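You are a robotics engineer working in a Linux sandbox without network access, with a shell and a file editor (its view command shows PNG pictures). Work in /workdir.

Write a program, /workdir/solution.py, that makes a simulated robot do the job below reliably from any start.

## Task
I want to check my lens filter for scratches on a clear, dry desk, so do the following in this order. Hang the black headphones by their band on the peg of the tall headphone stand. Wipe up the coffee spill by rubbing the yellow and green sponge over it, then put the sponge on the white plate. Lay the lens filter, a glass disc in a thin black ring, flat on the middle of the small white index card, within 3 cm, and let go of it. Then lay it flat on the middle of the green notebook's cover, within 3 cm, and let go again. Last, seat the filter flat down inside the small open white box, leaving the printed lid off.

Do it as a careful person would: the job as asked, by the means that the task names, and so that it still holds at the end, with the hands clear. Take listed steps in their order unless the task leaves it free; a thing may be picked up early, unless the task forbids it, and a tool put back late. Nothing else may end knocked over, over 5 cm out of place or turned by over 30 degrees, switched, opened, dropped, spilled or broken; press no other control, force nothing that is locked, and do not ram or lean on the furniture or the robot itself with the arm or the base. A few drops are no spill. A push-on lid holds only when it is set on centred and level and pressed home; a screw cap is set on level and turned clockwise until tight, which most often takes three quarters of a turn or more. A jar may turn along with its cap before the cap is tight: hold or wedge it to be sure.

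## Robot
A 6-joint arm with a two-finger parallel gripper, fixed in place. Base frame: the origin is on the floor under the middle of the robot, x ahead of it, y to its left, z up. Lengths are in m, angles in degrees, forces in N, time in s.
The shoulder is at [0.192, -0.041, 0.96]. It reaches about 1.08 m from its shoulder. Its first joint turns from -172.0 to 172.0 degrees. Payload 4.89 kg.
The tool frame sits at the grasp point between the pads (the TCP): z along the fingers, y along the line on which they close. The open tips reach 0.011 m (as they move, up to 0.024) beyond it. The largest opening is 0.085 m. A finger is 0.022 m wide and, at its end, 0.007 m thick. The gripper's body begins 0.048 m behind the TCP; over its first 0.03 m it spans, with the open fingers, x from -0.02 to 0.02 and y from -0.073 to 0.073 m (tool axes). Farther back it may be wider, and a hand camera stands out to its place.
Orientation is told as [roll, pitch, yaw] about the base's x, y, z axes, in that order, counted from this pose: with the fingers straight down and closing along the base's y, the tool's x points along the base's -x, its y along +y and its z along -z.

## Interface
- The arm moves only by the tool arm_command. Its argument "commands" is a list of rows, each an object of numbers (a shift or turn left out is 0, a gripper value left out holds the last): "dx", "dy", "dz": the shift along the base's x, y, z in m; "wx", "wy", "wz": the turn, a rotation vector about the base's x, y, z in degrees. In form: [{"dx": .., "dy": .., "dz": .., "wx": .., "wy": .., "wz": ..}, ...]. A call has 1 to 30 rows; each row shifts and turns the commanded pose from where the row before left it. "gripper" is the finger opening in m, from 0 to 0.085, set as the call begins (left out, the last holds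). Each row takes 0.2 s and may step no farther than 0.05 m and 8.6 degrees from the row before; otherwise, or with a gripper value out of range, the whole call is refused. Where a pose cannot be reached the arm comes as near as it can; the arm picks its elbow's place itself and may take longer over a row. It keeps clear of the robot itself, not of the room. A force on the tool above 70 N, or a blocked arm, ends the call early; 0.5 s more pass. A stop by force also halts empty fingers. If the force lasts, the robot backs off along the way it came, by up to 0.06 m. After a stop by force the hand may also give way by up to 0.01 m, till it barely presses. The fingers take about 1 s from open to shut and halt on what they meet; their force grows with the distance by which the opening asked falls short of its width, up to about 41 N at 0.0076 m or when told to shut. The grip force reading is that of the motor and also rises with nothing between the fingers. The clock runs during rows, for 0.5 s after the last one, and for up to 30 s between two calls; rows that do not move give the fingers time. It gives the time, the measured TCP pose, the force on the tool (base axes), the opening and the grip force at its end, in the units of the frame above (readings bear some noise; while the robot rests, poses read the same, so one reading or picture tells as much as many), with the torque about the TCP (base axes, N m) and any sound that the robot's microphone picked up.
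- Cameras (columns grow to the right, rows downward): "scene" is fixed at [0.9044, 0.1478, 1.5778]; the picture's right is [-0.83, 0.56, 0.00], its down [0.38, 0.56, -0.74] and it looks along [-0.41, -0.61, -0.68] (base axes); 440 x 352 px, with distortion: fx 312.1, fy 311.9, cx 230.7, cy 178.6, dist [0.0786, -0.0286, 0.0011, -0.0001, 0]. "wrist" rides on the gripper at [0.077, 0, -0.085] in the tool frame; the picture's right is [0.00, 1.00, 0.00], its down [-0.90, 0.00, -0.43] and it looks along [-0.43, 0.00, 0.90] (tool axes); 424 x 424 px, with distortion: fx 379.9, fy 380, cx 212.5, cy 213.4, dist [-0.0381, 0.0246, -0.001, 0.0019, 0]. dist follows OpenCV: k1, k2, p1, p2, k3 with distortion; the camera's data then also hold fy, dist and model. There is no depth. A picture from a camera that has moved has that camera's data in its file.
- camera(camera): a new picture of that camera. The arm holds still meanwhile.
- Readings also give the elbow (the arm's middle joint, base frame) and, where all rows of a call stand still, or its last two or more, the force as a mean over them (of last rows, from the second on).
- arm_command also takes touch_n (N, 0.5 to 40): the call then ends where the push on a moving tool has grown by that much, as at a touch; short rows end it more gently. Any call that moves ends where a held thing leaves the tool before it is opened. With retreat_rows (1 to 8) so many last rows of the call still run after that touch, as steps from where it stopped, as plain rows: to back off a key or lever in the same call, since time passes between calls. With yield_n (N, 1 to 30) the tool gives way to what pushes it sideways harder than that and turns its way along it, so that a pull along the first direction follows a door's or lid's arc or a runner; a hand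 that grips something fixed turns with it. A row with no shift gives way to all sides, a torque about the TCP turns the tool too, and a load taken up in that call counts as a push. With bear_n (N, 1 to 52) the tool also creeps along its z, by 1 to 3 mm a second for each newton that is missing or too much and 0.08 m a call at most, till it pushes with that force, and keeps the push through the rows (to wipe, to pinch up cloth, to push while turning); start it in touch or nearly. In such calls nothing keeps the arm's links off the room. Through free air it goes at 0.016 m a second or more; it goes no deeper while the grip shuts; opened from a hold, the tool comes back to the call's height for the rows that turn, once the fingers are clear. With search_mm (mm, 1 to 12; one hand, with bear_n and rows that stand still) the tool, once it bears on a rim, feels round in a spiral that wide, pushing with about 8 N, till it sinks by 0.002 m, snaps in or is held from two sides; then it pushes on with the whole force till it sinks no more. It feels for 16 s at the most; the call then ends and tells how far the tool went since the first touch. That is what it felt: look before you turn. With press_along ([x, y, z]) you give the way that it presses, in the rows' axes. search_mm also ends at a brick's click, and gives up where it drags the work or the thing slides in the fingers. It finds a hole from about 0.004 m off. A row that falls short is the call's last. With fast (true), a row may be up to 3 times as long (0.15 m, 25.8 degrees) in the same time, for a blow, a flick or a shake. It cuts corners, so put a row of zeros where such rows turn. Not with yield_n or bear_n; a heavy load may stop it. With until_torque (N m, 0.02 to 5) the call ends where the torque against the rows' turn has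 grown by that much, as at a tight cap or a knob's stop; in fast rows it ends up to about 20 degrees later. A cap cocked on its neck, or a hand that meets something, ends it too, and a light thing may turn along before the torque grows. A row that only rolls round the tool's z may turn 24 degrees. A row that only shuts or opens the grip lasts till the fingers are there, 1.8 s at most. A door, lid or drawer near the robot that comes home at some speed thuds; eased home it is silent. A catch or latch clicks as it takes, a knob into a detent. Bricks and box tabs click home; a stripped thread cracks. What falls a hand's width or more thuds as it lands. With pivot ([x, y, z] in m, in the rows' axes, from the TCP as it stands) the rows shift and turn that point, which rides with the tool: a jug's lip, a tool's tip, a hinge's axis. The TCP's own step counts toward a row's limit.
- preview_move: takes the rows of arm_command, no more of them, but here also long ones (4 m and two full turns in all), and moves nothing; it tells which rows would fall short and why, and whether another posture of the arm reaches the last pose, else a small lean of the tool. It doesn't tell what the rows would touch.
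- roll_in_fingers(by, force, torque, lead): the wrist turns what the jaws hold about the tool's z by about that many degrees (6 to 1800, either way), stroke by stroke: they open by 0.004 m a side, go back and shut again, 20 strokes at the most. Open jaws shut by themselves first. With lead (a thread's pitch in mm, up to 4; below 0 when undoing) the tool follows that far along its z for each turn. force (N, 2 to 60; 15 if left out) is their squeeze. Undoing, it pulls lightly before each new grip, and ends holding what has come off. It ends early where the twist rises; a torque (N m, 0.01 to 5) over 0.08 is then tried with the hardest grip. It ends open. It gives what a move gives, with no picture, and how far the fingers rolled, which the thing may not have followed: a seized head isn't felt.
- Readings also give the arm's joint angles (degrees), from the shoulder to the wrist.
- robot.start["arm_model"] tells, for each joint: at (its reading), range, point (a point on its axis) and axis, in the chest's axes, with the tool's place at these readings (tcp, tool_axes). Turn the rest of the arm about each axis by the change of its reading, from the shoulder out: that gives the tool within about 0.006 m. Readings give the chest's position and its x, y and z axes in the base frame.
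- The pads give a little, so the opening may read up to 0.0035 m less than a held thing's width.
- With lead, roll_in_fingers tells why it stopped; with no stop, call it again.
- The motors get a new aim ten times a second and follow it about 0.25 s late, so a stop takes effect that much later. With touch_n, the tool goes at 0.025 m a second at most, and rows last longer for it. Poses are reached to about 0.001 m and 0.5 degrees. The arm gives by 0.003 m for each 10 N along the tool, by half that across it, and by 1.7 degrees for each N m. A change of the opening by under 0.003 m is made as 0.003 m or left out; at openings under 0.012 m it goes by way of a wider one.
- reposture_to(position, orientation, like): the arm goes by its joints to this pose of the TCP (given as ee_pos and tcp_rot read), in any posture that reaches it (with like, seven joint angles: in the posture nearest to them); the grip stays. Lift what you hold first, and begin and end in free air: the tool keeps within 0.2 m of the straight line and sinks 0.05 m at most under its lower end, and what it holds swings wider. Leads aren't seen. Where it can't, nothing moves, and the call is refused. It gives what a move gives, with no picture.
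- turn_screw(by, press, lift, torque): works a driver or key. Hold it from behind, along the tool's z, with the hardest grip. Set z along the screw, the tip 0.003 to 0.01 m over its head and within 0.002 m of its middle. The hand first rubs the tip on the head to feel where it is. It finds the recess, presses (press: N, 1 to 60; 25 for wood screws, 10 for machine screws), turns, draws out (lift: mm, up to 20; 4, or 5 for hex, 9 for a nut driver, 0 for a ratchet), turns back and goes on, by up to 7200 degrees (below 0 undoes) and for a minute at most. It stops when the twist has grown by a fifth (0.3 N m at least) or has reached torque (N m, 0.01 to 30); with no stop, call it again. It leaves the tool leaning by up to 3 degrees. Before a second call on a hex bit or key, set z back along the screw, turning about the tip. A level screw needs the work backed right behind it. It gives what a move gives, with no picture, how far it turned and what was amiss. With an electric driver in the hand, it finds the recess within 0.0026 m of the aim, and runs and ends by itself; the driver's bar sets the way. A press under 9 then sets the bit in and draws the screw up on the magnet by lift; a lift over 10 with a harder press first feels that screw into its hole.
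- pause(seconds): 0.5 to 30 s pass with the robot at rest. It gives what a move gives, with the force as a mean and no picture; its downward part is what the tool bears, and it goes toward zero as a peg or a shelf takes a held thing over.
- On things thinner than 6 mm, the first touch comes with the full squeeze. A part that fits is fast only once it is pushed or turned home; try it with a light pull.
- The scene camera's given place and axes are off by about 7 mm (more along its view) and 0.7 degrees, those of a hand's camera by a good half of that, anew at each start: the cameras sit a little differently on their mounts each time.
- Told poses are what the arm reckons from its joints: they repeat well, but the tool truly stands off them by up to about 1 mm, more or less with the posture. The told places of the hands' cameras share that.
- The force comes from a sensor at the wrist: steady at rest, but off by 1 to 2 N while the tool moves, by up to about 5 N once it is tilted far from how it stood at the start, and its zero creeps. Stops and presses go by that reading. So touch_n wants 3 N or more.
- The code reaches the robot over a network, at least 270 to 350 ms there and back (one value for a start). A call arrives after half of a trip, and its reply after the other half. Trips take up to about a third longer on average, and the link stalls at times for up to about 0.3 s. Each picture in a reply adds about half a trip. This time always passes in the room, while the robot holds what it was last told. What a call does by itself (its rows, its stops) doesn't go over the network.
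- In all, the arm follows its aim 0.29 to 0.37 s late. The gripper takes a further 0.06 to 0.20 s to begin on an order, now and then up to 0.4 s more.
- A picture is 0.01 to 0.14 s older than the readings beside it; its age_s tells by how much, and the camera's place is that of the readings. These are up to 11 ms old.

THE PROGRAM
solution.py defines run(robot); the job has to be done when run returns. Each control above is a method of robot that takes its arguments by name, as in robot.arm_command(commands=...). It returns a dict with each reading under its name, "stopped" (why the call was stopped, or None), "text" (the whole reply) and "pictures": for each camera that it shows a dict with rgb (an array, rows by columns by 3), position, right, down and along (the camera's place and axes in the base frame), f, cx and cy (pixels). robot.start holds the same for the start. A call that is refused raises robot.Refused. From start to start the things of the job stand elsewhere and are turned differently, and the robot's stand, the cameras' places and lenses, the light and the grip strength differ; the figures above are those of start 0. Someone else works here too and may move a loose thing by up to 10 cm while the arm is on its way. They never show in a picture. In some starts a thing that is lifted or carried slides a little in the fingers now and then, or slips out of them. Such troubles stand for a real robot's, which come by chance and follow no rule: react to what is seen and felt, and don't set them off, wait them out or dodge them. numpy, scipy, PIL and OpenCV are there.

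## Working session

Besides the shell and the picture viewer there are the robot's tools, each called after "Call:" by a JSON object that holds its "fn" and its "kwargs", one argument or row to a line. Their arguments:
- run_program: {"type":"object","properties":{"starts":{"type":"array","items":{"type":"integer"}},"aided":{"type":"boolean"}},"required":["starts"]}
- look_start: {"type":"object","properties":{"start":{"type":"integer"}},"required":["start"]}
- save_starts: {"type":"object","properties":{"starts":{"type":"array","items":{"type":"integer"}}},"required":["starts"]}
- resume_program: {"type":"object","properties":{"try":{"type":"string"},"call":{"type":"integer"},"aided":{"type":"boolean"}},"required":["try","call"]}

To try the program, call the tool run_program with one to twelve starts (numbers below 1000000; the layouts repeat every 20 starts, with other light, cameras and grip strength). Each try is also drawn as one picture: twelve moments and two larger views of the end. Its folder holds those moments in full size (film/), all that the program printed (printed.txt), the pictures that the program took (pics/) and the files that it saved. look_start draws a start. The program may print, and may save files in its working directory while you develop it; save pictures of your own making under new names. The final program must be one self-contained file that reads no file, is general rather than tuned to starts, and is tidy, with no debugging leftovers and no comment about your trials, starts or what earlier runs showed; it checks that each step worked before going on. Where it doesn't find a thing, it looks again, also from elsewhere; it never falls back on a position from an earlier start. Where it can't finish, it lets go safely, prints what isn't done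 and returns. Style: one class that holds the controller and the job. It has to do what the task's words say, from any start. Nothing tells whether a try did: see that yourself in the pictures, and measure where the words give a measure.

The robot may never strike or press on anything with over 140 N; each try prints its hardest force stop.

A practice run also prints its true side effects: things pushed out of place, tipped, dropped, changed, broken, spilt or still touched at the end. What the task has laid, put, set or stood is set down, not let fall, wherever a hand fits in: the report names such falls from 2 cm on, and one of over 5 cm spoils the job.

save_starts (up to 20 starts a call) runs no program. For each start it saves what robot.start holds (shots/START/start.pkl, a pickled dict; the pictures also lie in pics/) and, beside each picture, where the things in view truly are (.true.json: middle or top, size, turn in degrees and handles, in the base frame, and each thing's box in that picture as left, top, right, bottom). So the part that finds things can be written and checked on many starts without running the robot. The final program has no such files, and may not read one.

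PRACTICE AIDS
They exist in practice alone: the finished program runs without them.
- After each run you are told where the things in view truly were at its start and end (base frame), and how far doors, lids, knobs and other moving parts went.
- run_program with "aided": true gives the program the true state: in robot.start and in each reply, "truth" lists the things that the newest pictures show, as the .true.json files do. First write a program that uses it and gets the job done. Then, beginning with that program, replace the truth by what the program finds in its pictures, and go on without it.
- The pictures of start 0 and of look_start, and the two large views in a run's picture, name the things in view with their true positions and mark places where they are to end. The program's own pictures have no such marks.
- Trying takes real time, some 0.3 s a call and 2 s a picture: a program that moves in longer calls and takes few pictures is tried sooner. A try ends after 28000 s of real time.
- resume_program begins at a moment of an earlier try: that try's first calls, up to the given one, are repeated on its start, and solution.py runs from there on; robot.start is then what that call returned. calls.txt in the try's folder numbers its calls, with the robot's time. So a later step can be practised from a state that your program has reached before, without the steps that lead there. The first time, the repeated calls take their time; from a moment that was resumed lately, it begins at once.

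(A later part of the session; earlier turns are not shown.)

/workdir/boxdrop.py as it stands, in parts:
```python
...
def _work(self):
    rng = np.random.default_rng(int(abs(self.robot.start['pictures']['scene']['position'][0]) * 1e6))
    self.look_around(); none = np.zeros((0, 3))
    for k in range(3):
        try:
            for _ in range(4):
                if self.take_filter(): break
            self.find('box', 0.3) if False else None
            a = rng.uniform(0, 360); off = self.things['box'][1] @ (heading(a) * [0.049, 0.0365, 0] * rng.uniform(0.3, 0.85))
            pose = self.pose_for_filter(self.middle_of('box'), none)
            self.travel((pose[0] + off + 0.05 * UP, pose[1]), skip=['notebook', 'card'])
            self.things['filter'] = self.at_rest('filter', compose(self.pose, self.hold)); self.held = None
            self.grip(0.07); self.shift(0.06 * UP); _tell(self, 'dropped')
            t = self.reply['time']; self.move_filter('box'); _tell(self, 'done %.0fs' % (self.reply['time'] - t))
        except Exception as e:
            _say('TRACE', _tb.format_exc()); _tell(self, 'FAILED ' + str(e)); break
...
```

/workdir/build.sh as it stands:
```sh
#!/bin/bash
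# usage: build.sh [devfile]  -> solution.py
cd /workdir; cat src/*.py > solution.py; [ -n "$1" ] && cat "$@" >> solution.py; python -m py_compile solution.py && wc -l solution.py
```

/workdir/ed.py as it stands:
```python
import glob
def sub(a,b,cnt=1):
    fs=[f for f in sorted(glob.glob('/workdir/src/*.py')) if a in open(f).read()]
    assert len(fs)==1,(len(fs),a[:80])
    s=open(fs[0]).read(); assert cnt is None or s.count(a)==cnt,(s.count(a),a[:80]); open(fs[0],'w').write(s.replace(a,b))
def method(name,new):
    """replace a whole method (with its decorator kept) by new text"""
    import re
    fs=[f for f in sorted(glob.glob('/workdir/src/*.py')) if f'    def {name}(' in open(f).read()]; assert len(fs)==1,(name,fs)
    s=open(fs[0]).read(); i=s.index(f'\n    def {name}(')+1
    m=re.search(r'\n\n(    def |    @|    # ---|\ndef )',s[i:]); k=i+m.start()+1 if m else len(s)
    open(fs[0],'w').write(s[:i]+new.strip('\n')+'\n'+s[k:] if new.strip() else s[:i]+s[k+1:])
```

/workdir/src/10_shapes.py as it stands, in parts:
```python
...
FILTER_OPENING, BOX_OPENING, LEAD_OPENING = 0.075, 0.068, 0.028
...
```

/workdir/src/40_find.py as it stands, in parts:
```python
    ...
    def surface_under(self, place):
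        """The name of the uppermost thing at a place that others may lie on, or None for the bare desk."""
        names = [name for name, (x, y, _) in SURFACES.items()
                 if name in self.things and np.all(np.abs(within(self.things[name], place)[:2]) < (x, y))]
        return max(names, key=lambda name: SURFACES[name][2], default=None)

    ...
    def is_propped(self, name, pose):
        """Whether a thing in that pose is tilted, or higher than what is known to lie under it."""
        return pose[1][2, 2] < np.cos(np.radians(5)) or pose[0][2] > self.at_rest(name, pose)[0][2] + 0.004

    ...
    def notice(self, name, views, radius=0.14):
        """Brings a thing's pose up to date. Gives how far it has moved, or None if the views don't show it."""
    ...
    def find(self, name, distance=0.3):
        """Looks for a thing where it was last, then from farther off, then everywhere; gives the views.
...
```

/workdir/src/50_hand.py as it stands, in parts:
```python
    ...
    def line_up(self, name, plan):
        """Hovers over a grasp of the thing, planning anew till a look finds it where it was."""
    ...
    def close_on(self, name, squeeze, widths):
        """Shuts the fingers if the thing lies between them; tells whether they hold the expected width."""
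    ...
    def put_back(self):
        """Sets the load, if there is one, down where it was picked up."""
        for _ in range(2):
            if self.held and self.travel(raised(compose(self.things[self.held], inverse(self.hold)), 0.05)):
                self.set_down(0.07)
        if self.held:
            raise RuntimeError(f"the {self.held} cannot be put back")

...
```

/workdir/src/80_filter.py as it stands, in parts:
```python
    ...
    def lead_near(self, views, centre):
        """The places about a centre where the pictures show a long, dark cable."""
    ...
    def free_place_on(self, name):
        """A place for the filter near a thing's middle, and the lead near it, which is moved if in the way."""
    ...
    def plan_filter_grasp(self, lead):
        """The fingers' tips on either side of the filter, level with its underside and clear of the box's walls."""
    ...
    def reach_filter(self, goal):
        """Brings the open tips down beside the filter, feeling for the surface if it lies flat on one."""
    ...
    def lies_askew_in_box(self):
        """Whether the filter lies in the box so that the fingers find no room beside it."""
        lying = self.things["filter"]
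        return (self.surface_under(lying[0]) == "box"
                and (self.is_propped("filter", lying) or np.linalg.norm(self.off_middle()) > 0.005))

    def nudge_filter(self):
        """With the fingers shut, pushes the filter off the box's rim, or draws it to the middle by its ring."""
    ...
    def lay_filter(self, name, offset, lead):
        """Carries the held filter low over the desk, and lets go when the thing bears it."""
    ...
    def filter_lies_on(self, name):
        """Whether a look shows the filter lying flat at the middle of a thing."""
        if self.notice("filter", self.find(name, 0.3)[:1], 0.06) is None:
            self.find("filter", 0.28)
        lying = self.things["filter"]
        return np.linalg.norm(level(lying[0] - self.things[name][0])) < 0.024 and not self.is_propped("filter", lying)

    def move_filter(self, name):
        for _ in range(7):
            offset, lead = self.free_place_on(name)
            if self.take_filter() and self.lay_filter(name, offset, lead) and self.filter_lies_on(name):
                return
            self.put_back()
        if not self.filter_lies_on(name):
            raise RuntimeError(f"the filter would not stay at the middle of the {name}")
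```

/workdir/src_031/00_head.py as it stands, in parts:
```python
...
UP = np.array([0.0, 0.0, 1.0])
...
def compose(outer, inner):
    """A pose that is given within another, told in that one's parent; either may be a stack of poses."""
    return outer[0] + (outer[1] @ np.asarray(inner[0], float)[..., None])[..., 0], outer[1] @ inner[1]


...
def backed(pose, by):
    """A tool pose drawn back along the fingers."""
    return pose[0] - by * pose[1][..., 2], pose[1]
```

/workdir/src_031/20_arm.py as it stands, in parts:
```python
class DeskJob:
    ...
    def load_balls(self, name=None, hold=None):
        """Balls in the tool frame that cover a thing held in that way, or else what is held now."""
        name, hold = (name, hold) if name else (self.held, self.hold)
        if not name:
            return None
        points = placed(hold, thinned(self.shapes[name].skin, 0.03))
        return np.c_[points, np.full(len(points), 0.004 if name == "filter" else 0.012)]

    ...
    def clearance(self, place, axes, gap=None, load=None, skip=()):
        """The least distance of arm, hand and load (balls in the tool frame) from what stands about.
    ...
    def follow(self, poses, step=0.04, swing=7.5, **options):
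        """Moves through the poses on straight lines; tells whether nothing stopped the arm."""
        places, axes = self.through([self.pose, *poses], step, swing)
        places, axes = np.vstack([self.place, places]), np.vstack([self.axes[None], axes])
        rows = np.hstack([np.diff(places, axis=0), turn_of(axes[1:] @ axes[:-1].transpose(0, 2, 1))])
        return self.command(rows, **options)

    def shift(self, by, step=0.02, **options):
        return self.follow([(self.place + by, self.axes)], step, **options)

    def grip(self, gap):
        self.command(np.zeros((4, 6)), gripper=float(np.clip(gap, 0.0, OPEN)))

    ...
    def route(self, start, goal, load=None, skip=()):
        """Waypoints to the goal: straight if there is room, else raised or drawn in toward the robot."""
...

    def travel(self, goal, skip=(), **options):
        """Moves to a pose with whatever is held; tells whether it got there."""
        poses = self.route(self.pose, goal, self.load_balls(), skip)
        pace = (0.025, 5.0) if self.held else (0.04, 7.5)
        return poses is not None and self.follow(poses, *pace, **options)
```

```bash
cd /workdir && f() { cut -c1-290 | sed 's/<take_filter<move_filter[^ ]*//; s/{.bear_n.*\]}//; s/the force on the tool changed by as much as was ask.*/touch/'; }; for n in 320 321 317; do grep -B2 -A3 "limit at 70" runs/034_start$n/log.txt | f; done; echo; sed -n '/limit at 70/,$p' runs/034_start317/log.txt | f | sed -n 4,22p
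```

```text
239.8 lower<nudge_filter 16 {'touch_n': 3.0} p [ 0.2615 -0.6352  0.7946] F [-0.5, -0.2, 0.9] gap 0.0 32.2 q [-84  37  93 131  89 -39] STOP stopped in row 16: touch
241.6 press_through<nudge_filter 3  p [ 0.2613 -0.6351  0.7946] F [-0.3, -0.2, 2.1] gap 0.0 31.9 q [-84  37  93 131  89 -39]  
243.8 press_through<nudge_filter 4  p [ 0.257  -0.6399  0.7947] F [0.0, 0.6, 0.3] gap 0.0 31.8 q [-84  38  93 131  89 -39] STOP stopped in row 4: the force on the tool passed its limit at 70 N (the readings are f
245.6 nudge_filter 4  p [ 0.2567 -0.6401  0.8548] F [-0.3, 0.4, 0.5] gap 0.0 31.3 q [-84  33  91 123  89 -39]  
247.3 travel<look_at<find<free_place_on 3  p [ 0.3075 -0.6582  0.9534] F [0.4, -0.2, 0.4] gap 0.0 31.5 q [-76  42  57  82 101 -33]  
250.4 grip<look_at<find<free_place_on<move_filter 4 {'gripper': 0.085} p [ 0.3072 -0.6573  0.9527] F [0.4, 0.1, 0.6] gap 0.0851 0.1 q [-76  42  57  82 101 -33]  
--
293.3 lower<nudge_filter 16 {'touch_n': 3.0} p [ 0.26   -0.6415  0.7945] F [0.0, -0.4, 0.6] gap 0.0 32.7 q [-84  38  92 131  90 -39] STOP stopped in row 15: touch
294.9 press_through<nudge_filter 3  p [ 0.2602 -0.642   0.7945] F [-0.1, 0.4, 5.4] gap 0.0 32.3 q [-84  38  92 131  89 -39]  
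295.8 press_through<nudge_filter 2  p [ 0.26   -0.642   0.7943] F [-0.7, 0.3, 2.4] gap 0.0 32.2 q [-84  38  92 130  89 -39] STOP stopped in row 1: the force on the tool passed its limit at 70 N (the readings are 
297.6 nudge_filter 4  p [ 0.2602 -0.6418  0.8551] F [0.0, 0.1, 0.0] gap 0.0 32.6 q [-84  33  90 123  90 -39]  
299.4 travel<look_at<find<free_place_on 3  p [ 0.3068 -0.6582  0.9524] F [0.4, -0.7, 0.3] gap 0.0 32.2 q [-76  42  57  83 101 -33]  
302.5 grip<look_at<find<free_place_on<move_filter 4 {'gripper': 0.085} p [ 0.3069 -0.6583  0.9522] F [0.1, -0.6, 0.4] gap 0.0847 0.1 q [-76  42  57  82 101 -33]  
250.5 lower<nudge_filter 16 {'touch_n': 3.0} p [ 0.4159 -0.5333  0.7945] F [0.4, -0.1, 1.0] gap 0.0 30.7 q [-68  35  98 133  90  69] STOP stopped in row 15: touch
252.2 press_through<nudge_filter 3  p [ 0.416  -0.5333  0.7945] F [0.2, 0.7, 4.1] gap 0.0 28.9 q [-68  35  98 133  90  69]  
254.3 press_through<nudge_filter 6  p [ 0.4237 -0.5426  0.7943] F [0.1, 1.6, 5.5] gap 0.0 30.7 q [-68  36  96 132  90  69] STOP stopped in row 6: the force on the tool passed its limit at 70 N (the readings are f
256.2 nudge_filter 4  p [ 0.4235 -0.5423  0.8545] F [0.1, -0.1, 0.2] gap 0.0 30.8 q [-68  31  94 125  89  69]  
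257.9 travel<look_at<find<free_place_on 3  p [ 0.3797 -0.5458  0.9533] F [1.0, -0.1, 0.7] gap 0.0 31.0 q [-79  23  89 104  71  65]  
261.0 grip<look_at<find<free_place_on<move_filter 4 {'gripper': 0.085} p [ 0.3796 -0.5459  0.9534] F [1.0, -0.1, 0.5] gap 0.0853 0.1 q [-79  23  89 104  71  65]  
279.6 press_through<nudge_filter 3  p [ 0.1571 -0.6018  0.7948] F [-0.7, 3.2, 13.9] gap 0.0 29.5 q [-93  31 104 136  90 131]  
281.4 press_through<nudge_filter 4  p [ 0.1499 -0.6087  0.7948] F [0.6, 0.7, 5.3] gap 0.0 30.0 q [-94  32 103 136  90 131]  
282.4 nudge_filter 4  p [ 0.15   -0.6084  0.7952] F [0.4, -0.1, 0.9] gap 0.0065 1.4 q [-94  32 103 136  90 131] STOP stopped in row 1: the force on the tool passed its limit at 70 N (the readings are from after the stop); the commanded pose is now the measured
  search box None
TRACE Traceback (most recent call last):
  File "solution.py", line 1787, in _work

  File "solution.py", line 1787, in _work
    t = self.reply['time']; self.move_filter('box'); _tell(self, 'done %.0fs' % (self.reply['time'] - t))
                            ~~~~~~~~~~~~~~~~^^^^^^^
  File "solution.py", line 1665, in move_filter
    offset, lead = self.free_place_on(name)
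                   ~~~~~~~~~~~~~~~~~~^^^^^^
  File "solution.py", line 1522, in free_place_on
    lead = self.lead_near(self.find(name, 0.3), self.middle_of(name))
                          ~~~~~~~~~^^^^^^^^^^^
  File "solution.py", line 985, in find
    raise RuntimeError(f"the {name} can no longer be seen")
RuntimeError: the box can no longer be seen

PIC 46 _tell<_work<run<<module><_run_code<_run_module_as_main
TELL FAILED the box can no longer be seen true off [-6. -3.  3.] tilt 0 box [0.17, -0.594, 0.764] -135.0
```

```bash
cd /workdir && python - <<'E'
from ed import *
method('take_filter','''
    def find_filter(self):
        """Finds the filter and what it lies on; gives the lead near it."""
        views = self.find("filter", 0.28)
        base = self.surface_under(self.things["filter"][0])
        if base and self.notice(base, views) is None:
            self.find(base)
        return self.lead_near(views, self.things["filter"][0])

    def take_filter(self, lead):
        """Grips the filter by its ring and lifts it; tells whether it came along."""
        grasp = self.line_up("filter", lambda: self.plan_filter_grasp(lead))
        if grasp is None:
            return False
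        goal = compose(self.things["filter"], grasp.own)
        opening = BOX_OPENING if self.surface_under(goal[0]) == "box" else FILTER_OPENING
        self.grip(opening)
        if self.reach_filter(goal) and self.close_on("filter", 0.055, (0.0563, 0.063)):
            self.shift(0.045 * UP, 0.008)
        if not self.held:
            self.grip(opening)
            self.follow([backed(goal, grasp.hover)], 0.015)
        return bool(self.held)
''')
method('move_filter','''
    def move_filter(self, name):
        for _ in range(7):
            offset, lead = self.free_place_on(name)
            lead_by_filter = self.find_filter()
            if not self.lies_askew_in_box():
                if self.take_filter(lead_by_filter) and self.lay_filter(name, offset, lead) and self.filter_lies_on(name):
                    return
                self.put_back()
            elif name != "box" or self.is_propped("filter", self.things["filter"]):
                self.nudge_filter()
            else:
                break
        if not self.filter_lies_on(name):
            raise RuntimeError(f"the filter could not be laid at the middle of the {name}")
''')
method('travel','''
    def travel(self, goal, skip=(), **options):
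        """Moves to a pose with whatever is held; tells whether it got there. A hemmed-in hand first draws back."""
        poses = self.route(self.pose, goal, self.load_balls(), skip)
        if poses is None and self.clearance(*self.pose)[0] < 0:
            self.shift(-0.05 * self.axes[:, 2], touch_n=10)
            poses = self.route(self.pose, goal, self.load_balls(), skip)
        pace = (0.025, 5.0) if self.held else (0.04, 7.5)
        return poses is not None and self.follow(poses, *pace, **options)
''')
E
sed -i 's/if self.take_filter(): break/if self.take_filter(self.find_filter()): break/' boxdrop.py; ./build.sh
```

```text
1722 solution.py
```

```bash
cd /workdir && grep -h "grip<close_on<take<take_sponge" runs/0{15,17,29,30,31}_*/log.txt | sed 's/.*gap //; s/ q.*//' | sort | awk '{printf "%s/%s  ", $1, $2} END {print ""}'; echo; grep -h "grip<close_on<take_filter" runs/0{15,17,29,30,31}_*/log.txt | sed 's/.*gap //; s/ q.*//' | sort | awk '{a[NR]=$1"/"$2} END {for(i=1;i<=NR;i++) if(i<16||i>NR-8) printf "%s  ", a[i]; print ""}'; echo;  grep -h "grip<close_on<take<hang" runs/0{15,17,29,30,31}_*/log.txt | sed 's/.*gap //; s/ q.*//' | sort | awk '{a[NR]=$1"/"$2} END {for(i=1;i<=NR;i++) if(i<8||i>NR-8) printf "%s  ", a[i]; print ""}'; sed -n '/DROP sponge/,/lay_down/p' runs/031_start317/log.txt | grep -E "notice|close_on|STOP|take<" | cut -c1-170 | head -40
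```

```text
0.0387/10.5  0.0396/10.0  0.04/10.1  0.04/9.0  0.0407/8.9  0.0409/9.8  0.0411/10.3  0.0411/9.9  0.0412/10.4  0.0412/8.4  0.0412/9.5  0.0412/9.7  0.0414/9.8  0.0415/10.7  0.0415/8.6  0.0415/8.8  0.0415/9.2  0.0415/9.2  0.0416/9.2  0.0416/9.4  0.0418/9.0  0.0418/9.9  0.0419/8.8  0.0419/8.8  0.0419/9.4  0.0419/9.7  0.042/8.6  0.042/9.1  0.042/9.2  0.042/9.4  0.0421/9.6  0.0422/9.0  0.0422/9.2  0.0423/9.1  0.0423/9.5  0.0423/9.5  0.0424/7.3  0.0424/8.7  0.0424/8.8  0.0424/9.0  0.0424/9.0  0.0424/9.3  0.0424/9.4  0.0424/9.5  0.0425/8.8  0.0425/8.9  0.0425/9.0  0.0425/9.1  0.0425/9.2  0.0425/9.4  0.0427/9.1  0.0428/8.0  0.0428/8.8  0.0428/9.4  0.0428/9.9  0.0428/9.9  0.0429/9.0  0.0429/9.1  0.0429/9.4  0.0431/10.2  0.0432/9.1  0.044/9.0  0.044/9.5  0.0441/7.6  

0.0548/0.0  0.0548/0.1  0.0548/0.1  0.0548/0.1  0.0548/0.1  0.0548/0.2  0.0552/0.1  0.0552/0.4  0.0552/0.6  0.0552/0.7  0.0556/0.4  0.0582/20.0  0.0583/16.5  0.0583/17.3  0.0583/18.5  0.0602/20.6  0.0619/26.7  0.0634/25.0  0.0634/25.9  0.0634/26.2  0.0634/26.4  0.0634/26.5  0.0634/26.6  

0.0147/22.9  0.0147/24.8  0.0147/28.2  0.0147/29.6  0.0147/33.1  0.0147/34.8  0.0147/37.3  0.016/39.1  0.016/39.5  0.016/41.2  0.016/47.0  0.0161/29.6  0.0161/29.8  0.0161/42.7  0.0165/39.8  
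305.1 travel<look_at<coffee_left 5 {'gripper': 0.04} p [ 0.6049 -0.2567  1.0653] F [-0.1, -0.2, 0.5] gap 0.04 0.0 q [-33  15  84  98 100 -33] STOP None 
  notice plate 0.0007 [ 0.7366 -0.4238  0.7609] 1  
  notice sponge 0.0643 [ 0.5531 -0.2353  0.7615] 169  
  notice sponge 0.0008 [ 0.5531 -0.2347  0.7615] 169  
326.5 grip<take<take_sponge<put_sponge_on_plate<work 4 {'gripper': 0.08} p [ 0.5532 -0.2353  0.9051] F [0.1, -0.4, 0.5] gap 0.0805 0.0 q [-39  14 110 124  90 -28]  
327.9 take<take_sponge<put_sponge_on_plate<work 2  p [ 0.553  -0.2344  0.8551] F [0.3, -0.5, 0.4] gap 0.0805 0.1 q [-39  19 113 132  90 -28]  
331.6 take<take_sponge<put_sponge_on_plate<work 7 {'touch_n': 7} p [ 0.5532 -0.2345  0.7862] F [-0.1, -0.2, 1.0] gap 0.0805 0.1 q [-39  26 116 142  89 -28]  
PIC 37 close_on<take<take_sponge<put_sponge_on_plate<work<run
  fit still_there 0.84 0.64 shift [ 3.4 -0.1  0. ] turn [0.  0.  0.1] sponge close_on
335.8 grip<close_on<take<take_sponge<put_sponge_on_plate 4 {'gripper': 0.04} p [ 0.5533 -0.235   0.7887] F [0.0, 0.3, 6.3] gap 0.0409 9.8 q [-39  26 116 142  90 -28]  
337.7 take<take_sponge<put_sponge_on_plate 5  p [ 0.5527 -0.2343  0.8262] F [-0.2, -0.1, -0.1] gap 0.0409 7.9 q [-39  22 114 137  90 -28]  
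345.5 lower<lay_sponge<put_sponge_on_plate 18 {'touch_n': 3.0} p [ 0.7391 -0.4274  0.7988] F [-0.2, -0.2, 1.0] gap 0.0409 7.5 q [-41  53  63 117  90   3] STOP stopped in 
```

```bash
cd /workdir && wc -l src/*.py && cat build.sh && cat src/00_head.py src/10_shapes.py src/20_arm.py
```

```text
  136 src/00_head.py
  135 src/10_shapes.py
  209 src/20_arm.py
  110 src/30_cam.py
  120 src/35_calib.py
  302 src/40_find.py
  102 src/50_hand.py
  175 src/60_head.py
  180 src/70_wipe.py
  211 src/80_filter.py
   42 src/90_job.py
 1722 total
#!/bin/bash
# usage: build.sh [devfile]  -> solution.py
cd /workdir; cat src/*.py > solution.py; [ -n "$1" ] && cat "$@" >> solution.py; python -m py_compile solution.py && wc -l solution.py
"""Hang up the headphones, wipe up the spill, and take the lens filter to card, notebook and box."""
import itertools
from types import SimpleNamespace as Record

import cv2
import numpy as np
from scipy.optimize import least_squares
from scipy.spatial import ConvexHull, cKDTree
from scipy.spatial.transform import Rotation

UP = np.array([0.0, 0.0, 1.0])
FINGERS_DOWN = np.diag([-1.0, 1.0, -1.0])
ROW_KEYS = ("dx", "dy", "dz", "wx", "wy", "wz")

# The arm's links (m) and the joint ranges that keep it clear of itself and its mast (degrees).
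UPPER_ARM, FOREARM, SIDE_OFFSET, WRIST_LINK, TOOL_LENGTH = 0.425, 0.392, 0.134, 0.1, 0.242
JOINT_LOW = np.array([-109.5, -50.0, 12.0, -55.0, 25.0, -170.0])
JOINT_HIGH = np.array([165.0, 100.0, 156.0, 268.0, 155.0, 170.0])
OPEN = 0.085

# The wrist camera in the tool frame: its place and its right, down and viewing axes.
CAMERA_PLACE = np.array([0.077, 0.0, -0.085])
CAMERA_AXES = np.array([[0.0, 1.0, 0.0], [-0.9027, 0.0, -0.4303], [-0.4303, 0.0, 0.9027]])

USUAL_DESK_HEIGHT = 0.75


def unit(v):
    v = np.asarray(v, float)
    return v / np.maximum(np.linalg.norm(v, axis=-1, keepdims=True), 1e-12)


def dot(a, b):
    return np.sum(a * b, axis=-1)


def turn(vector):
    """The rotation matrix of a rotation vector in degrees."""
    return Rotation.from_rotvec(np.array(vector, float), degrees=True).as_matrix()


def turn_of(matrix):
    return Rotation.from_matrix(matrix).as_rotvec(degrees=True)


def heading(degrees):
    a = np.radians(degrees)
    return np.stack([np.cos(a), np.sin(a), np.zeros_like(a)], axis=-1)


def bearing(v):
    return np.degrees(np.arctan2(v[..., 1], v[..., 0]))


def level(v):
    return np.asarray(v, float) * [1.0, 1.0, 0.0]


def axes_from(z, x):
    """Right-handed axes (as columns) with the given z, and x as near as may be to the given x."""
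    z, x = np.broadcast_arrays(unit(z), np.asarray(x, float))
    x = unit(x - z * dot(x, z)[..., None])
    return np.stack([x, np.cross(z, x), z], axis=-1)


def placed(pose, points):
    """Points given in a frame (place, axes), told in that frame's parent."""
    return np.asarray(points, float) @ pose[1].T + pose[0]


def within(pose, points):
    return (np.asarray(points, float) - pose[0]) @ pose[1]


def compose(outer, inner):
    """A pose that is given within another, told in that one's parent; either may be a stack of poses."""
    return outer[0] + (outer[1] @ np.asarray(inner[0], float)[..., None])[..., 0], outer[1] @ inner[1]


def zip_poses(poses):
    return np.array([pose[0] for pose in poses]), np.array([pose[1] for pose in poses])


def picked(poses, index):
    return poses[0][index], poses[1][index]


def inverse(pose):
    return -pose[0] @ pose[1], pose[1].T


def grid(*values):
    """All combinations of the values, one array for each argument."""
    return [g.ravel() for g in np.meshgrid(*[np.asarray(v, float) for v in values], indexing="ij")]


def thinned(points, cell):
    """One of the points for each cell that they fill."""
    return points[np.unique(np.round(points / cell), axis=0, return_index=True)[1]]


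def grown(points, by):
    """The points, each with a level ring of others round it."""
    return np.vstack([points] + [points + by * heading(side) for side in np.arange(0.0, 360.0, 45.0)])


def distances(points, others, most):
    """How far each point is from the nearest of the others, up to a limit."""
    tree = cKDTree(others, balanced_tree=False, compact_nodes=False)
    return np.minimum(tree.query(points, distance_upper_bound=most)[0], most)


def inside_by(outline, points):
    """Seen from above: how far points lie inside the convex hull of other points."""
    sides = ConvexHull(outline[:, :2]).equations
    return -np.max(points[..., :2] @ sides[:, :2].T + sides[:, 2], axis=-1)


def disc(width):
    return cv2.getStructuringElement(cv2.MORPH_ELLIPSE, (width, width))


def largest_patch(mask):
    labels = cv2.connectedComponents(np.uint8(mask))[1]
    return labels == np.bincount(labels[labels > 0]).argmax()


def raised(pose, by):
    return pose[0] + by * UP, pose[1]


def backed(pose, by):
    """A tool pose drawn back along the fingers."""
    return pose[0] - by * pose[1][..., 2], pose[1]


def slab(length, width, height, foot=0.0):
    return np.stack(grid([-length / 2, length / 2], [-width / 2, width / 2], [foot, height]), axis=-1)


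def round_part(rings, axes=np.eye(3), centre=(0.0, 0.0, 0.0)):
    """The corners of a convex body of elliptic rings, each given as two radii and a place along z."""
    circle = heading(np.arange(0.0, 360.0, 15.0))
    return np.vstack([circle * [a, b, 0] + z * UP for a, b, z in rings]) @ axes.T + centre


def band_point(angle):
    """The middle of the lying headphones' band, and its direction, at an angle from its crown."""
    def point(a):
        return heading(a) * np.interp(a, *BAND[:, [0, 1]].T)[..., None] + UP * np.interp(a, *BAND[:, [0, 2]].T)[..., None]
    angle = np.asarray(angle, float)
    return point(angle), unit(point(angle + 8) - point(angle - 8))


def cup_pose(cup):
    """An ear cup's middle and its axes: x along its length, y up, z through its faces."""
    return cup[:3], turn(UP * cup[3]) @ turn([90, 0, 0])


def headphone_parts():
    parts = []
    for first, last, steps, thickness, width in BAND_SECTIONS:
        middle, along = band_point(np.linspace(first, last, steps + 1))
        across = unit(np.cross(along, UP))
        corners = np.stack([middle + across * thickness * a + np.cross(across, along) * width * b
                            for a in (-0.5, 0.5) for b in (-0.5, 0.5)], axis=1)
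        parts += [np.vstack(corners[i:i + 2]) for i in range(steps)]
    for cup in CUPS:
        rings = [(0.056 * size, 0.0425 * size, -np.sign(cup[1]) * out)
                 for size, out in ((0.88, -0.0207), (1.0, -0.016), (1.0, 0.0097), (0.69, 0.0207))]
        parts.append(round_part(rings, cup_pose(cup)[1], cup[:3]))
    return parts


# The lying headphones, x toward the band's crown. Band: angle, radius and height of its middle line;
# its bare and padded sections: angles, pieces, thickness and width; cups: middle and heading;
# crown: the place that rests on the peg, with x upward when they hang and z across the band.
BAND = np.array([[-95, 0.090, 0.044], [-70, 0.093, 0.037], [-50, 0.086, 0.028], [-20, 0.084, 0.018],
                 [0, 0.082, 0.015], [20, 0.078, 0.016], [45, 0.074, 0.022], [65, 0.073, 0.030], [95, 0.092, 0.036]])
BAND_SECTIONS = [(-92, -53, 3, 0.004, 0.025), (-53, 64, 9, 0.0155, 0.03), (64, 92, 3, 0.004, 0.025)]
CUPS = np.array([[-0.047, -0.056, 0.0426, -21.3], [-0.0556, 0.0574, 0.0417, 13.6]])
CROWN = np.array([0.075, 0.0, 0.016]), turn([0, 0, 4]) @ turn([0, 12, 0])

# The stand, x from the peg's free end toward the post.
PEG_HEIGHT, PEG_RADIUS, PEG_END, POST_PLACE = 0.265, 0.011, -0.04, 0.04
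ALONG_X = turn([0, 90, 0])
STAND_FOOT = round_part([(0.0633, 0.0633, 0.0), (0.0633, 0.0633, 0.01)])
STAND_POST = round_part([(0.007, 0.007, 0.01), (0.007, 0.007, 0.255)], centre=(POST_PLACE, 0, 0))
STAND_PEG = round_part([(PEG_RADIUS, PEG_RADIUS, x) for x in (PEG_END, 0.046)], ALONG_X, UP * PEG_HEIGHT)
STAND_LIP = round_part([(0.0157, 0.0157, x) for x in (PEG_END, PEG_END + 0.003)], ALONG_X, UP * (PEG_HEIGHT + 0.002))

# Weights on the logarithms of red, green and blue that make a colour stand out from the wooden desk.
SHADES = {"green": (-1, 1, 0), "white": (-1, 0, 2), "black": (-2, 0, 1), "dark": (-0.6, -0.9, 0.5),
          "brown": (0.6, 0, -1), "not green": (0.5, -2, 0.5), "lime": (-0.5, 1, -0.5)}

# The small motions (m, degrees) by which a fit may move a thing: any, and those along the desk.
ANY_WAY = np.diag([0.001] * 3 + [0.5] * 3)
ON_DESK = ANY_WAY[[0, 1, 5]]

# How far (m) the rounds of a fit look for edges, from a good guess and from a rough one.
CLOSE, WIDE = (0.012, 0.008, 0.005, 0.003, 0.003), (0.028, 0.022, 0.016, 0.012, 0.008, 0.005, 0.003, 0.003)


def skin(parts, spacing=0.01):
    """Points all over the faces of convex parts."""
    points = []
    for a, b, c in np.vstack([part[ConvexHull(part).simplices] for part in parts]):
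        steps = np.linspace(0, 1, 2 + int(np.linalg.norm([b - a, c - a, c - b], axis=1).max() / spacing))
        u, v = grid(steps, steps)
        points.append((a + np.outer(u, b - a) + np.outer(v, c - a))[u + v < 1.001])
    return thinned(np.vstack(points), 0.6 * spacing)


def best_of(fits):
    return max(fits, key=lambda fit: fit.rank, default=None)


def changed(record, **changes):
    return Record(**{**vars(record), **changes})


def shape_of(parts, shade, contrast, least, turns, height, more=()):
    """What a thing looks like, in a frame under its middle.

    Its convex parts, their shade and its usual step at their edge, the least share of the outline that
    pictures have to bear out, the range of turns that differ, its mean height and parts of other shades.
    """
    return Record(parts=parts, shade=shade, contrast=contrast, least=least, turns=turns, height=height,
                  body=[*parts, *more], skin=skin([*parts, *more]))


def lying_headphones(rest, crown_roll):
    """The headphones' shape when they rest in that pose, with their crown as it is to hang."""
    shape = shape_of([placed(rest, part) for part in headphone_parts()], "black", 0.6, 0.4, 360, 0.035)
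    return changed(shape, rest=rest, cup_skin=skin(shape.parts[-2:]),
                   crown=compose(rest, (CROWN[0], CROWN[1] @ turn([crown_roll, 0, 0]))))


BOX_HEIGHT = 0.031
SHAPES = {
    "notebook": shape_of([slab(0.21, 0.148, 0.013, 0.008)], "green", 0.4, 0.5, 180, 0.012,
                         [slab(0.21, 0.158, 0.012)]),
    "plate": shape_of([round_part([(0.06, 0.06, 0.0), (0.1013, 0.1013, 0.02)])], "white", 0.6, 0.6, 0, 0.018),
    "card": shape_of([slab(0.127, 0.076, 0.002)], "white", 0.6, 0.7, 180, 0.002),
    "box": shape_of([slab(0.104, 0.079, BOX_HEIGHT)], "white", 0.6, 0.72, 180, 0.018),
    "sponge": shape_of([slab(0.089, 0.061, 0.032, 0.024)], "green", 0.35, 0.6, 180, 0.03,
                       [slab(0.089, 0.061, 0.024)]),
    "stand": shape_of([STAND_FOOT, STAND_PEG, STAND_LIP], "black", 0.6, 0.55, 0, 0.008, [STAND_POST]),
    "headphones": lying_headphones((0 * UP, np.eye(3)), 0),
    "filter": shape_of([round_part([(0.03, 0.03, 0.0), (0.03, 0.03, 0.007)])], "dark", 0.45, 0.7, 0, 0.004),
}
OVERTURNED = {
    "sponge": shape_of([slab(0.089, 0.061, 0.032)], "lime", 0.22, 0.6, 180, 0.03),
    "headphones": lying_headphones((0.071 * UP, turn([0, 18, 0]) @ turn([181.5, 0, 0])), 180),
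}
LIP = shape_of([STAND_LIP], "black", 0.6, 0.55, 0, PEG_HEIGHT)
CARRIED, WHITE = {"headphones", "sponge", "filter"}, {"plate", "card", "box"}
BAND_OPENING, CUP_OPENING, SPONGE_OPENING = 0.044, 0.075, 0.08
FILTER_OPENING, BOX_OPENING, LEAD_OPENING = 0.075, 0.068, 0.028
SPONGE_SIZE = np.array([0.089, 0.061])
CARRY_RISE = 0.12

# What other things may lie on: the half sizes of the surface, and its height over the desk.
SURFACES = {"notebook": (0.105, 0.074, 0.013), "card": (0.0635, 0.038, 0.002),
            "box": (0.049, 0.0365, 0.0035), "plate": (0.07, 0.07, 0.006)}

# The shade in which the filter's ring stands out from what lies under it, by what step, and how much of it.
RING_LOOKS = {None: ("black", 0.5, 0.7), "notebook": ("not green", 0.45, 0.7), "card": ("dark", 0.5, 0.7),
              "box": ("dark", 0.18, 0.55), "plate": ("dark", 0.5, 0.7), "mixed": ("dark", 0.28, 0.7)}


class DeskJob:
    """The controller and the job. A pose is a pair: a place and a matrix whose columns are axes."""

    def __init__(self, robot):
        self.robot = robot
        self.read(robot.start)
        self.shoulder = np.array(robot.start["chest position"]) + robot.start["arm_model"]["point"][0]
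        self.desk = USUAL_DESK_HEIGHT
        self.mount_error = np.zeros(6)
        self.features = self.clutter = self.desk_outline = np.zeros((0, 3))
        self.things, self.shapes, self.spill = {}, dict(SHAPES), None
        self.held = self.hold = self.held_gap = self.open_gap = None

    # ------------------------------------------------------------------ arm model

    def read(self, reply):
        self.reply = reply
        self.place = np.array(reply["ee_pos"], float)
        self.axes = Rotation.from_euler("xyz", reply["tcp_rot"], degrees=True).as_matrix() @ FINGERS_DOWN
        self.gap = float(reply["finger_gap"])
        self.force = np.array(reply["contact_force"], float)
        return reply

    @property
    def pose(self):
        return self.place, self.axes

    def arm_plane(self, place, along):
        """The arm's forward and left directions, and the wrist link's, for tools pointing along."""
        wrist = place - TOOL_LENGTH * along - self.shoulder
        radius = np.maximum(np.hypot(wrist[..., 0], wrist[..., 1]), SIDE_OFFSET + 1e-3)
        forward = heading(bearing(wrist) - np.degrees(np.arcsin(SIDE_OFFSET / radius)))
        left = np.cross(UP, forward)
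        return forward, left, unit(np.cross(along, left))

    def posture(self, place, axes):
        """Inverse kinematics, elbow up, for any number of tool poses; spare: degrees left to the nearest limit."""
        along, tool_x = axes[..., 2], axes[..., 0]
        forward, left, link = self.arm_plane(place, along)
        wrist = place - TOOL_LENGTH * along
        arm = wrist - WRIST_LINK * link - self.shoulder
        out, high = dot(arm, forward), arm[..., 2]
        bend = np.arccos(np.clip((out ** 2 + high ** 2 - UPPER_ARM ** 2 - FOREARM ** 2)
                                 / (2 * UPPER_ARM * FOREARM), -1, 1))
        lean = np.arctan2(out, high) - np.arctan2(FOREARM * np.sin(bend), UPPER_ARM + FOREARM * np.cos(bend))
        link_lean = (np.arctan2(dot(link, forward), link[..., 2]) + np.pi / 2) % (2 * np.pi) - np.pi / 2
        joints = np.degrees(np.stack([
            np.arctan2(forward[..., 1], forward[..., 0]), lean, bend, lean + bend + np.pi / 2 - link_lean,
            np.arccos(np.clip(dot(along, left), -1, 1)),
            np.arctan2(dot(np.cross(tool_x, link), along), -dot(tool_x, link))], axis=-1))
        past_mast = joints[..., 0] - JOINT_LOW[0] - 80 * np.maximum(0.33 - out, 0)
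        spare = np.minimum(joints - JOINT_LOW, JOINT_HIGH - joints).min(axis=-1)
        return Record(
            joints=joints, left=left, link=link, wrist=wrist,
            elbow=self.shoulder + UPPER_ARM * (np.sin(lean)[..., None] * forward + np.cos(lean)[..., None] * UP),
            forearm_end=self.shoulder + out[..., None] * forward + high[..., None] * UP,
            spare=np.min([spare, past_mast, 200 * (out - 0.12)], axis=0))

    def roll_to(self, poses):
        """How far the last joint has to turn from here to each of the tool poses."""
        return self.posture(*poses).joints[..., 5] - self.posture(*self.pose).joints[5]

    def axes_with_roll(self, place, along, roll):
        """The tool's axes when it points along and the last joint stands at roll."""
        link = self.arm_plane(place, along)[2]
        a = np.radians(roll)[..., None]
        return axes_from(along, -(link * np.cos(a) + np.cross(along, link) * np.sin(a)))

    @staticmethod
    def tip_length(gap):
        """How far the finger tips reach beyond the TCP at this opening."""
        return float(np.interp(gap, [0.0, 0.015, 0.04, 0.058, 0.067, 0.075, 0.085],
                               [0.0245, 0.0245, 0.0225, 0.0188, 0.0166, 0.0144, 0.011]))

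    def hand_balls(self, gap):
        """Balls (x, y, z, radius) in the tool frame that cover the fingers (the first six), hand and camera."""
        pairs = [(gap / 2 + 0.004, self.tip_length(gap) - 0.011, 0.011), (gap / 2 + 0.008, -0.012, 0.013),
                 (gap / 2 + 0.016, -0.036, 0.017), (0.032 + gap / 4, -0.066, 0.022)]
        return np.array([(0, side * y, z, radius) for y, z, radius in pairs for side in (-1, 1)]
                        + [(0, 0, -0.085, 0.04), (0.05, 0, -0.11, 0.025), (0.08, 0, -0.097, 0.032)])

    def arm_balls(self, arm, along):
        """Centres and radii of balls that cover the links from the elbow to the flange."""
        centres = [arm.elbow + f * (arm.forearm_end - arm.elbow) for f in (0, 0.25, 0.5, 0.7, 0.85)]
        centres += [arm.forearm_end + d * arm.left for d in (-0.015, 0.06)]
        centres += [arm.wrist - d * arm.link for d in (0.11, 0.055)]
        centres += [arm.wrist + d * along for d in (-0.02, 0.04, 0.1)]
        return np.stack(centres, axis=-2), np.array([0.06] + [0.043] * 4 + [0.056] * 3 + [0.049] * 2 + [0.043] * 2)

    def load_balls(self, name=None, hold=None):
        """Balls in the tool frame that cover a thing held in that way, or else what is held now."""
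        name, hold = (name, hold) if name else (self.held, self.hold)
        if not name:
            return None
        points = placed(hold, thinned(self.shapes[name].skin, 0.03))
        return np.c_[points, np.full(len(points), 0.004 if name == "filter" else 0.012)]

    def skin_of(self, name):
        return placed(self.things[name], self.shapes[name].skin)

    def obstacle_points(self, skip=(), clutter=True):
        points = [self.skin_of(name) for name in self.things if name not in skip and name != self.held]
        return np.vstack([self.clutter if clutter else np.zeros((0, 3)), *points])

    def clearance(self, place, axes, gap=None, load=None, skip=()):
        """The least distance of arm, hand and load (balls in the tool frame) from what stands about.

        It is negative for poses out of reach. Nearness to the desk does not count for the fingers.
        """
        place, axes = np.reshape(place, (-1, 3)), np.reshape(axes, (-1, 3, 3))
        arm = self.posture(place, axes)
        centres, radii = self.arm_balls(arm, axes[..., 2])
        least = np.min(centres[..., 2] - radii, axis=-1) - (self.desk + 0.02)
        balls = self.hand_balls(self.gap if gap is None else gap)
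        if load is not None:
            balls = np.vstack([balls, load])
        centres = np.concatenate([centres, place[:, None] + balls[:, :3] @ axes.transpose(0, 2, 1)], axis=1)
        radii = np.r_[radii, balls[:, 3]]
        over_desk = (centres[..., 2] - radii - self.desk)[:, len(radii) - len(balls):]
        least = np.minimum(least, np.delete(over_desk, np.s_[:6], axis=1).min(axis=1))
        points = self.obstacle_points(skip)
        if len(points):
            distance = distances(centres, points, 0.12)
            least = np.minimum(least, np.min(distance - radii, axis=-1))
        return np.minimum(least, np.where(arm.spare >= 0, 0.06, 0.01 * (arm.spare - 1)))

    # ------------------------------------------------------------------ motion

    def between(self, start, end, step, swing):
        """Poses on a straight line, the tool turning the way that its last joint allows."""
        ends = self.posture(*zip_poses([start, end])).joints
        angle = np.degrees(np.arccos(np.clip(start[1][:, 2] @ end[1][:, 2], -1, 1)))
        count = max(np.linalg.norm(end[0] - start[0]) / step, angle / swing, 1)
        while True:
            f = np.linspace(0, 1, int(np.ceil(count)) + 1)
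            places = start[0] + f[:, None] * (end[0] - start[0])
            along = unit(start[1][:, 2] + f[:, None] * (end[1][:, 2] - start[1][:, 2]))
            axes = self.axes_with_roll(places, along, ends[0, 5] + f * (ends[1, 5] - ends[0, 5]))
            largest = np.linalg.norm(turn_of(axes[1:] @ axes[:-1].transpose(0, 2, 1)), axis=-1).max()
            if largest <= swing or count > 200:
                return places[1:], axes[1:]
            count = np.ceil(count) * min(largest / swing, 2.0) + 0.5

    def through(self, poses, step=0.04, swing=7.5):
        legs = [self.between(a, b, step, swing) for a, b in zip(poses, poses[1:])]
        return np.vstack([leg[0] for leg in legs]), np.vstack([leg[1] for leg in legs])

    def command(self, rows, **options):
        """Sends rows of six numbers; tells whether they all ran."""
        for first in range(0, len(rows), 30):
            commands = [dict(zip(ROW_KEYS, map(float, row))) for row in rows[first:first + 30]]
            reply = self.read(self.robot.arm_command(commands=commands, **options))
            if self.load_is_lost() or reply["stopped"] or "out of reach" in reply["text"]:
                return False
        return True

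    def follow(self, poses, step=0.04, swing=7.5, **options):
        """Moves through the poses on straight lines; tells whether nothing stopped the arm."""
        places, axes = self.through([self.pose, *poses], step, swing)
        places, axes = np.vstack([self.place, places]), np.vstack([self.axes[None], axes])
        rows = np.hstack([np.diff(places, axis=0), turn_of(axes[1:] @ axes[:-1].transpose(0, 2, 1))])
        return self.command(rows, **options)

    def shift(self, by, step=0.02, **options):
        return self.follow([(self.place + by, self.axes)], step, **options)

    def grip(self, gap):
        self.command(np.zeros((4, 6)), gripper=float(np.clip(gap, 0.0, OPEN)))

    def leave_mast(self):
        """Swings the arm away from its mast if it stands too close to fold."""
        short = JOINT_LOW[0] + 1.5 - self.posture(*self.pose).joints[0]
        if short > 0:
            swing = turn(UP * short)
            self.follow([(self.shoulder + swing @ (self.place - self.shoulder), swing @ self.axes)], touch_n=10)

    def leeway(self, poses, gap=None, load=None, skip=()):
        """By how much the room along a way exceeds what is wanted: 3 cm, or less close to tight ends."""
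        room = self.clearance(*self.through([poses[0], *poses], 0.015, 5.0), gap, load, skip)
        easing = 0.002 * np.arange(len(room)) - 0.004
        return np.min(room - np.minimum(0.03, np.minimum(room[0] + easing, room[-1] + easing[::-1]))), room

    def route(self, start, goal, load=None, skip=()):
        """Waypoints to the goal: straight if there is room, else raised or drawn in toward the robot."""
        best = -np.inf, None
        for rise, draw_in in [(0, 0), (0.04, 0), (0, 0.08), (0.08, 0), (0.08, 0.08), (0, 0.16), (0.16, 0.08),
                              (0.08, 0.16), (0.2, 0.2), (0.3, 0.12), (0.1, 0.28), (0.3, 0.28)]:
            vias = []
            for place, axes in (start, goal):
                out = level(place - self.shoulder)
                via = place - unit(out) * np.clip(np.linalg.norm(out) - 0.4, 0, draw_in)
                via[2] = max(place[2], min(place[2] + rise, self.desk + 0.45))
                vias.append((via, axes))
            for poses in ([vias[0], goal], [vias[1], goal], [*vias, goal]) if rise or draw_in else ([goal],):
                leeway, room = self.leeway([start, *poses], load=load, skip=skip)
                if leeway >= 0 and room[-1] > 0:
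                    return poses
                if leeway > best[0] and room[-1] > 0 and room.min() > min(0.012, room[0] - 0.004, room[-1] - 0.004):
                    best = leeway, poses
        return best[1]

    def travel(self, goal, skip=(), **options):
        """Moves to a pose with whatever is held; tells whether it got there. A hemmed-in hand first draws back."""
        poses = self.route(self.pose, goal, self.load_balls(), skip)
        if poses is None and self.clearance(*self.pose)[0] < 0:
            self.shift(-0.05 * self.axes[:, 2], touch_n=10)
            poses = self.route(self.pose, goal, self.load_balls(), skip)
        pace = (0.025, 5.0) if self.held else (0.04, 7.5)
        return poses is not None and self.follow(poses, *pace, **options)
```

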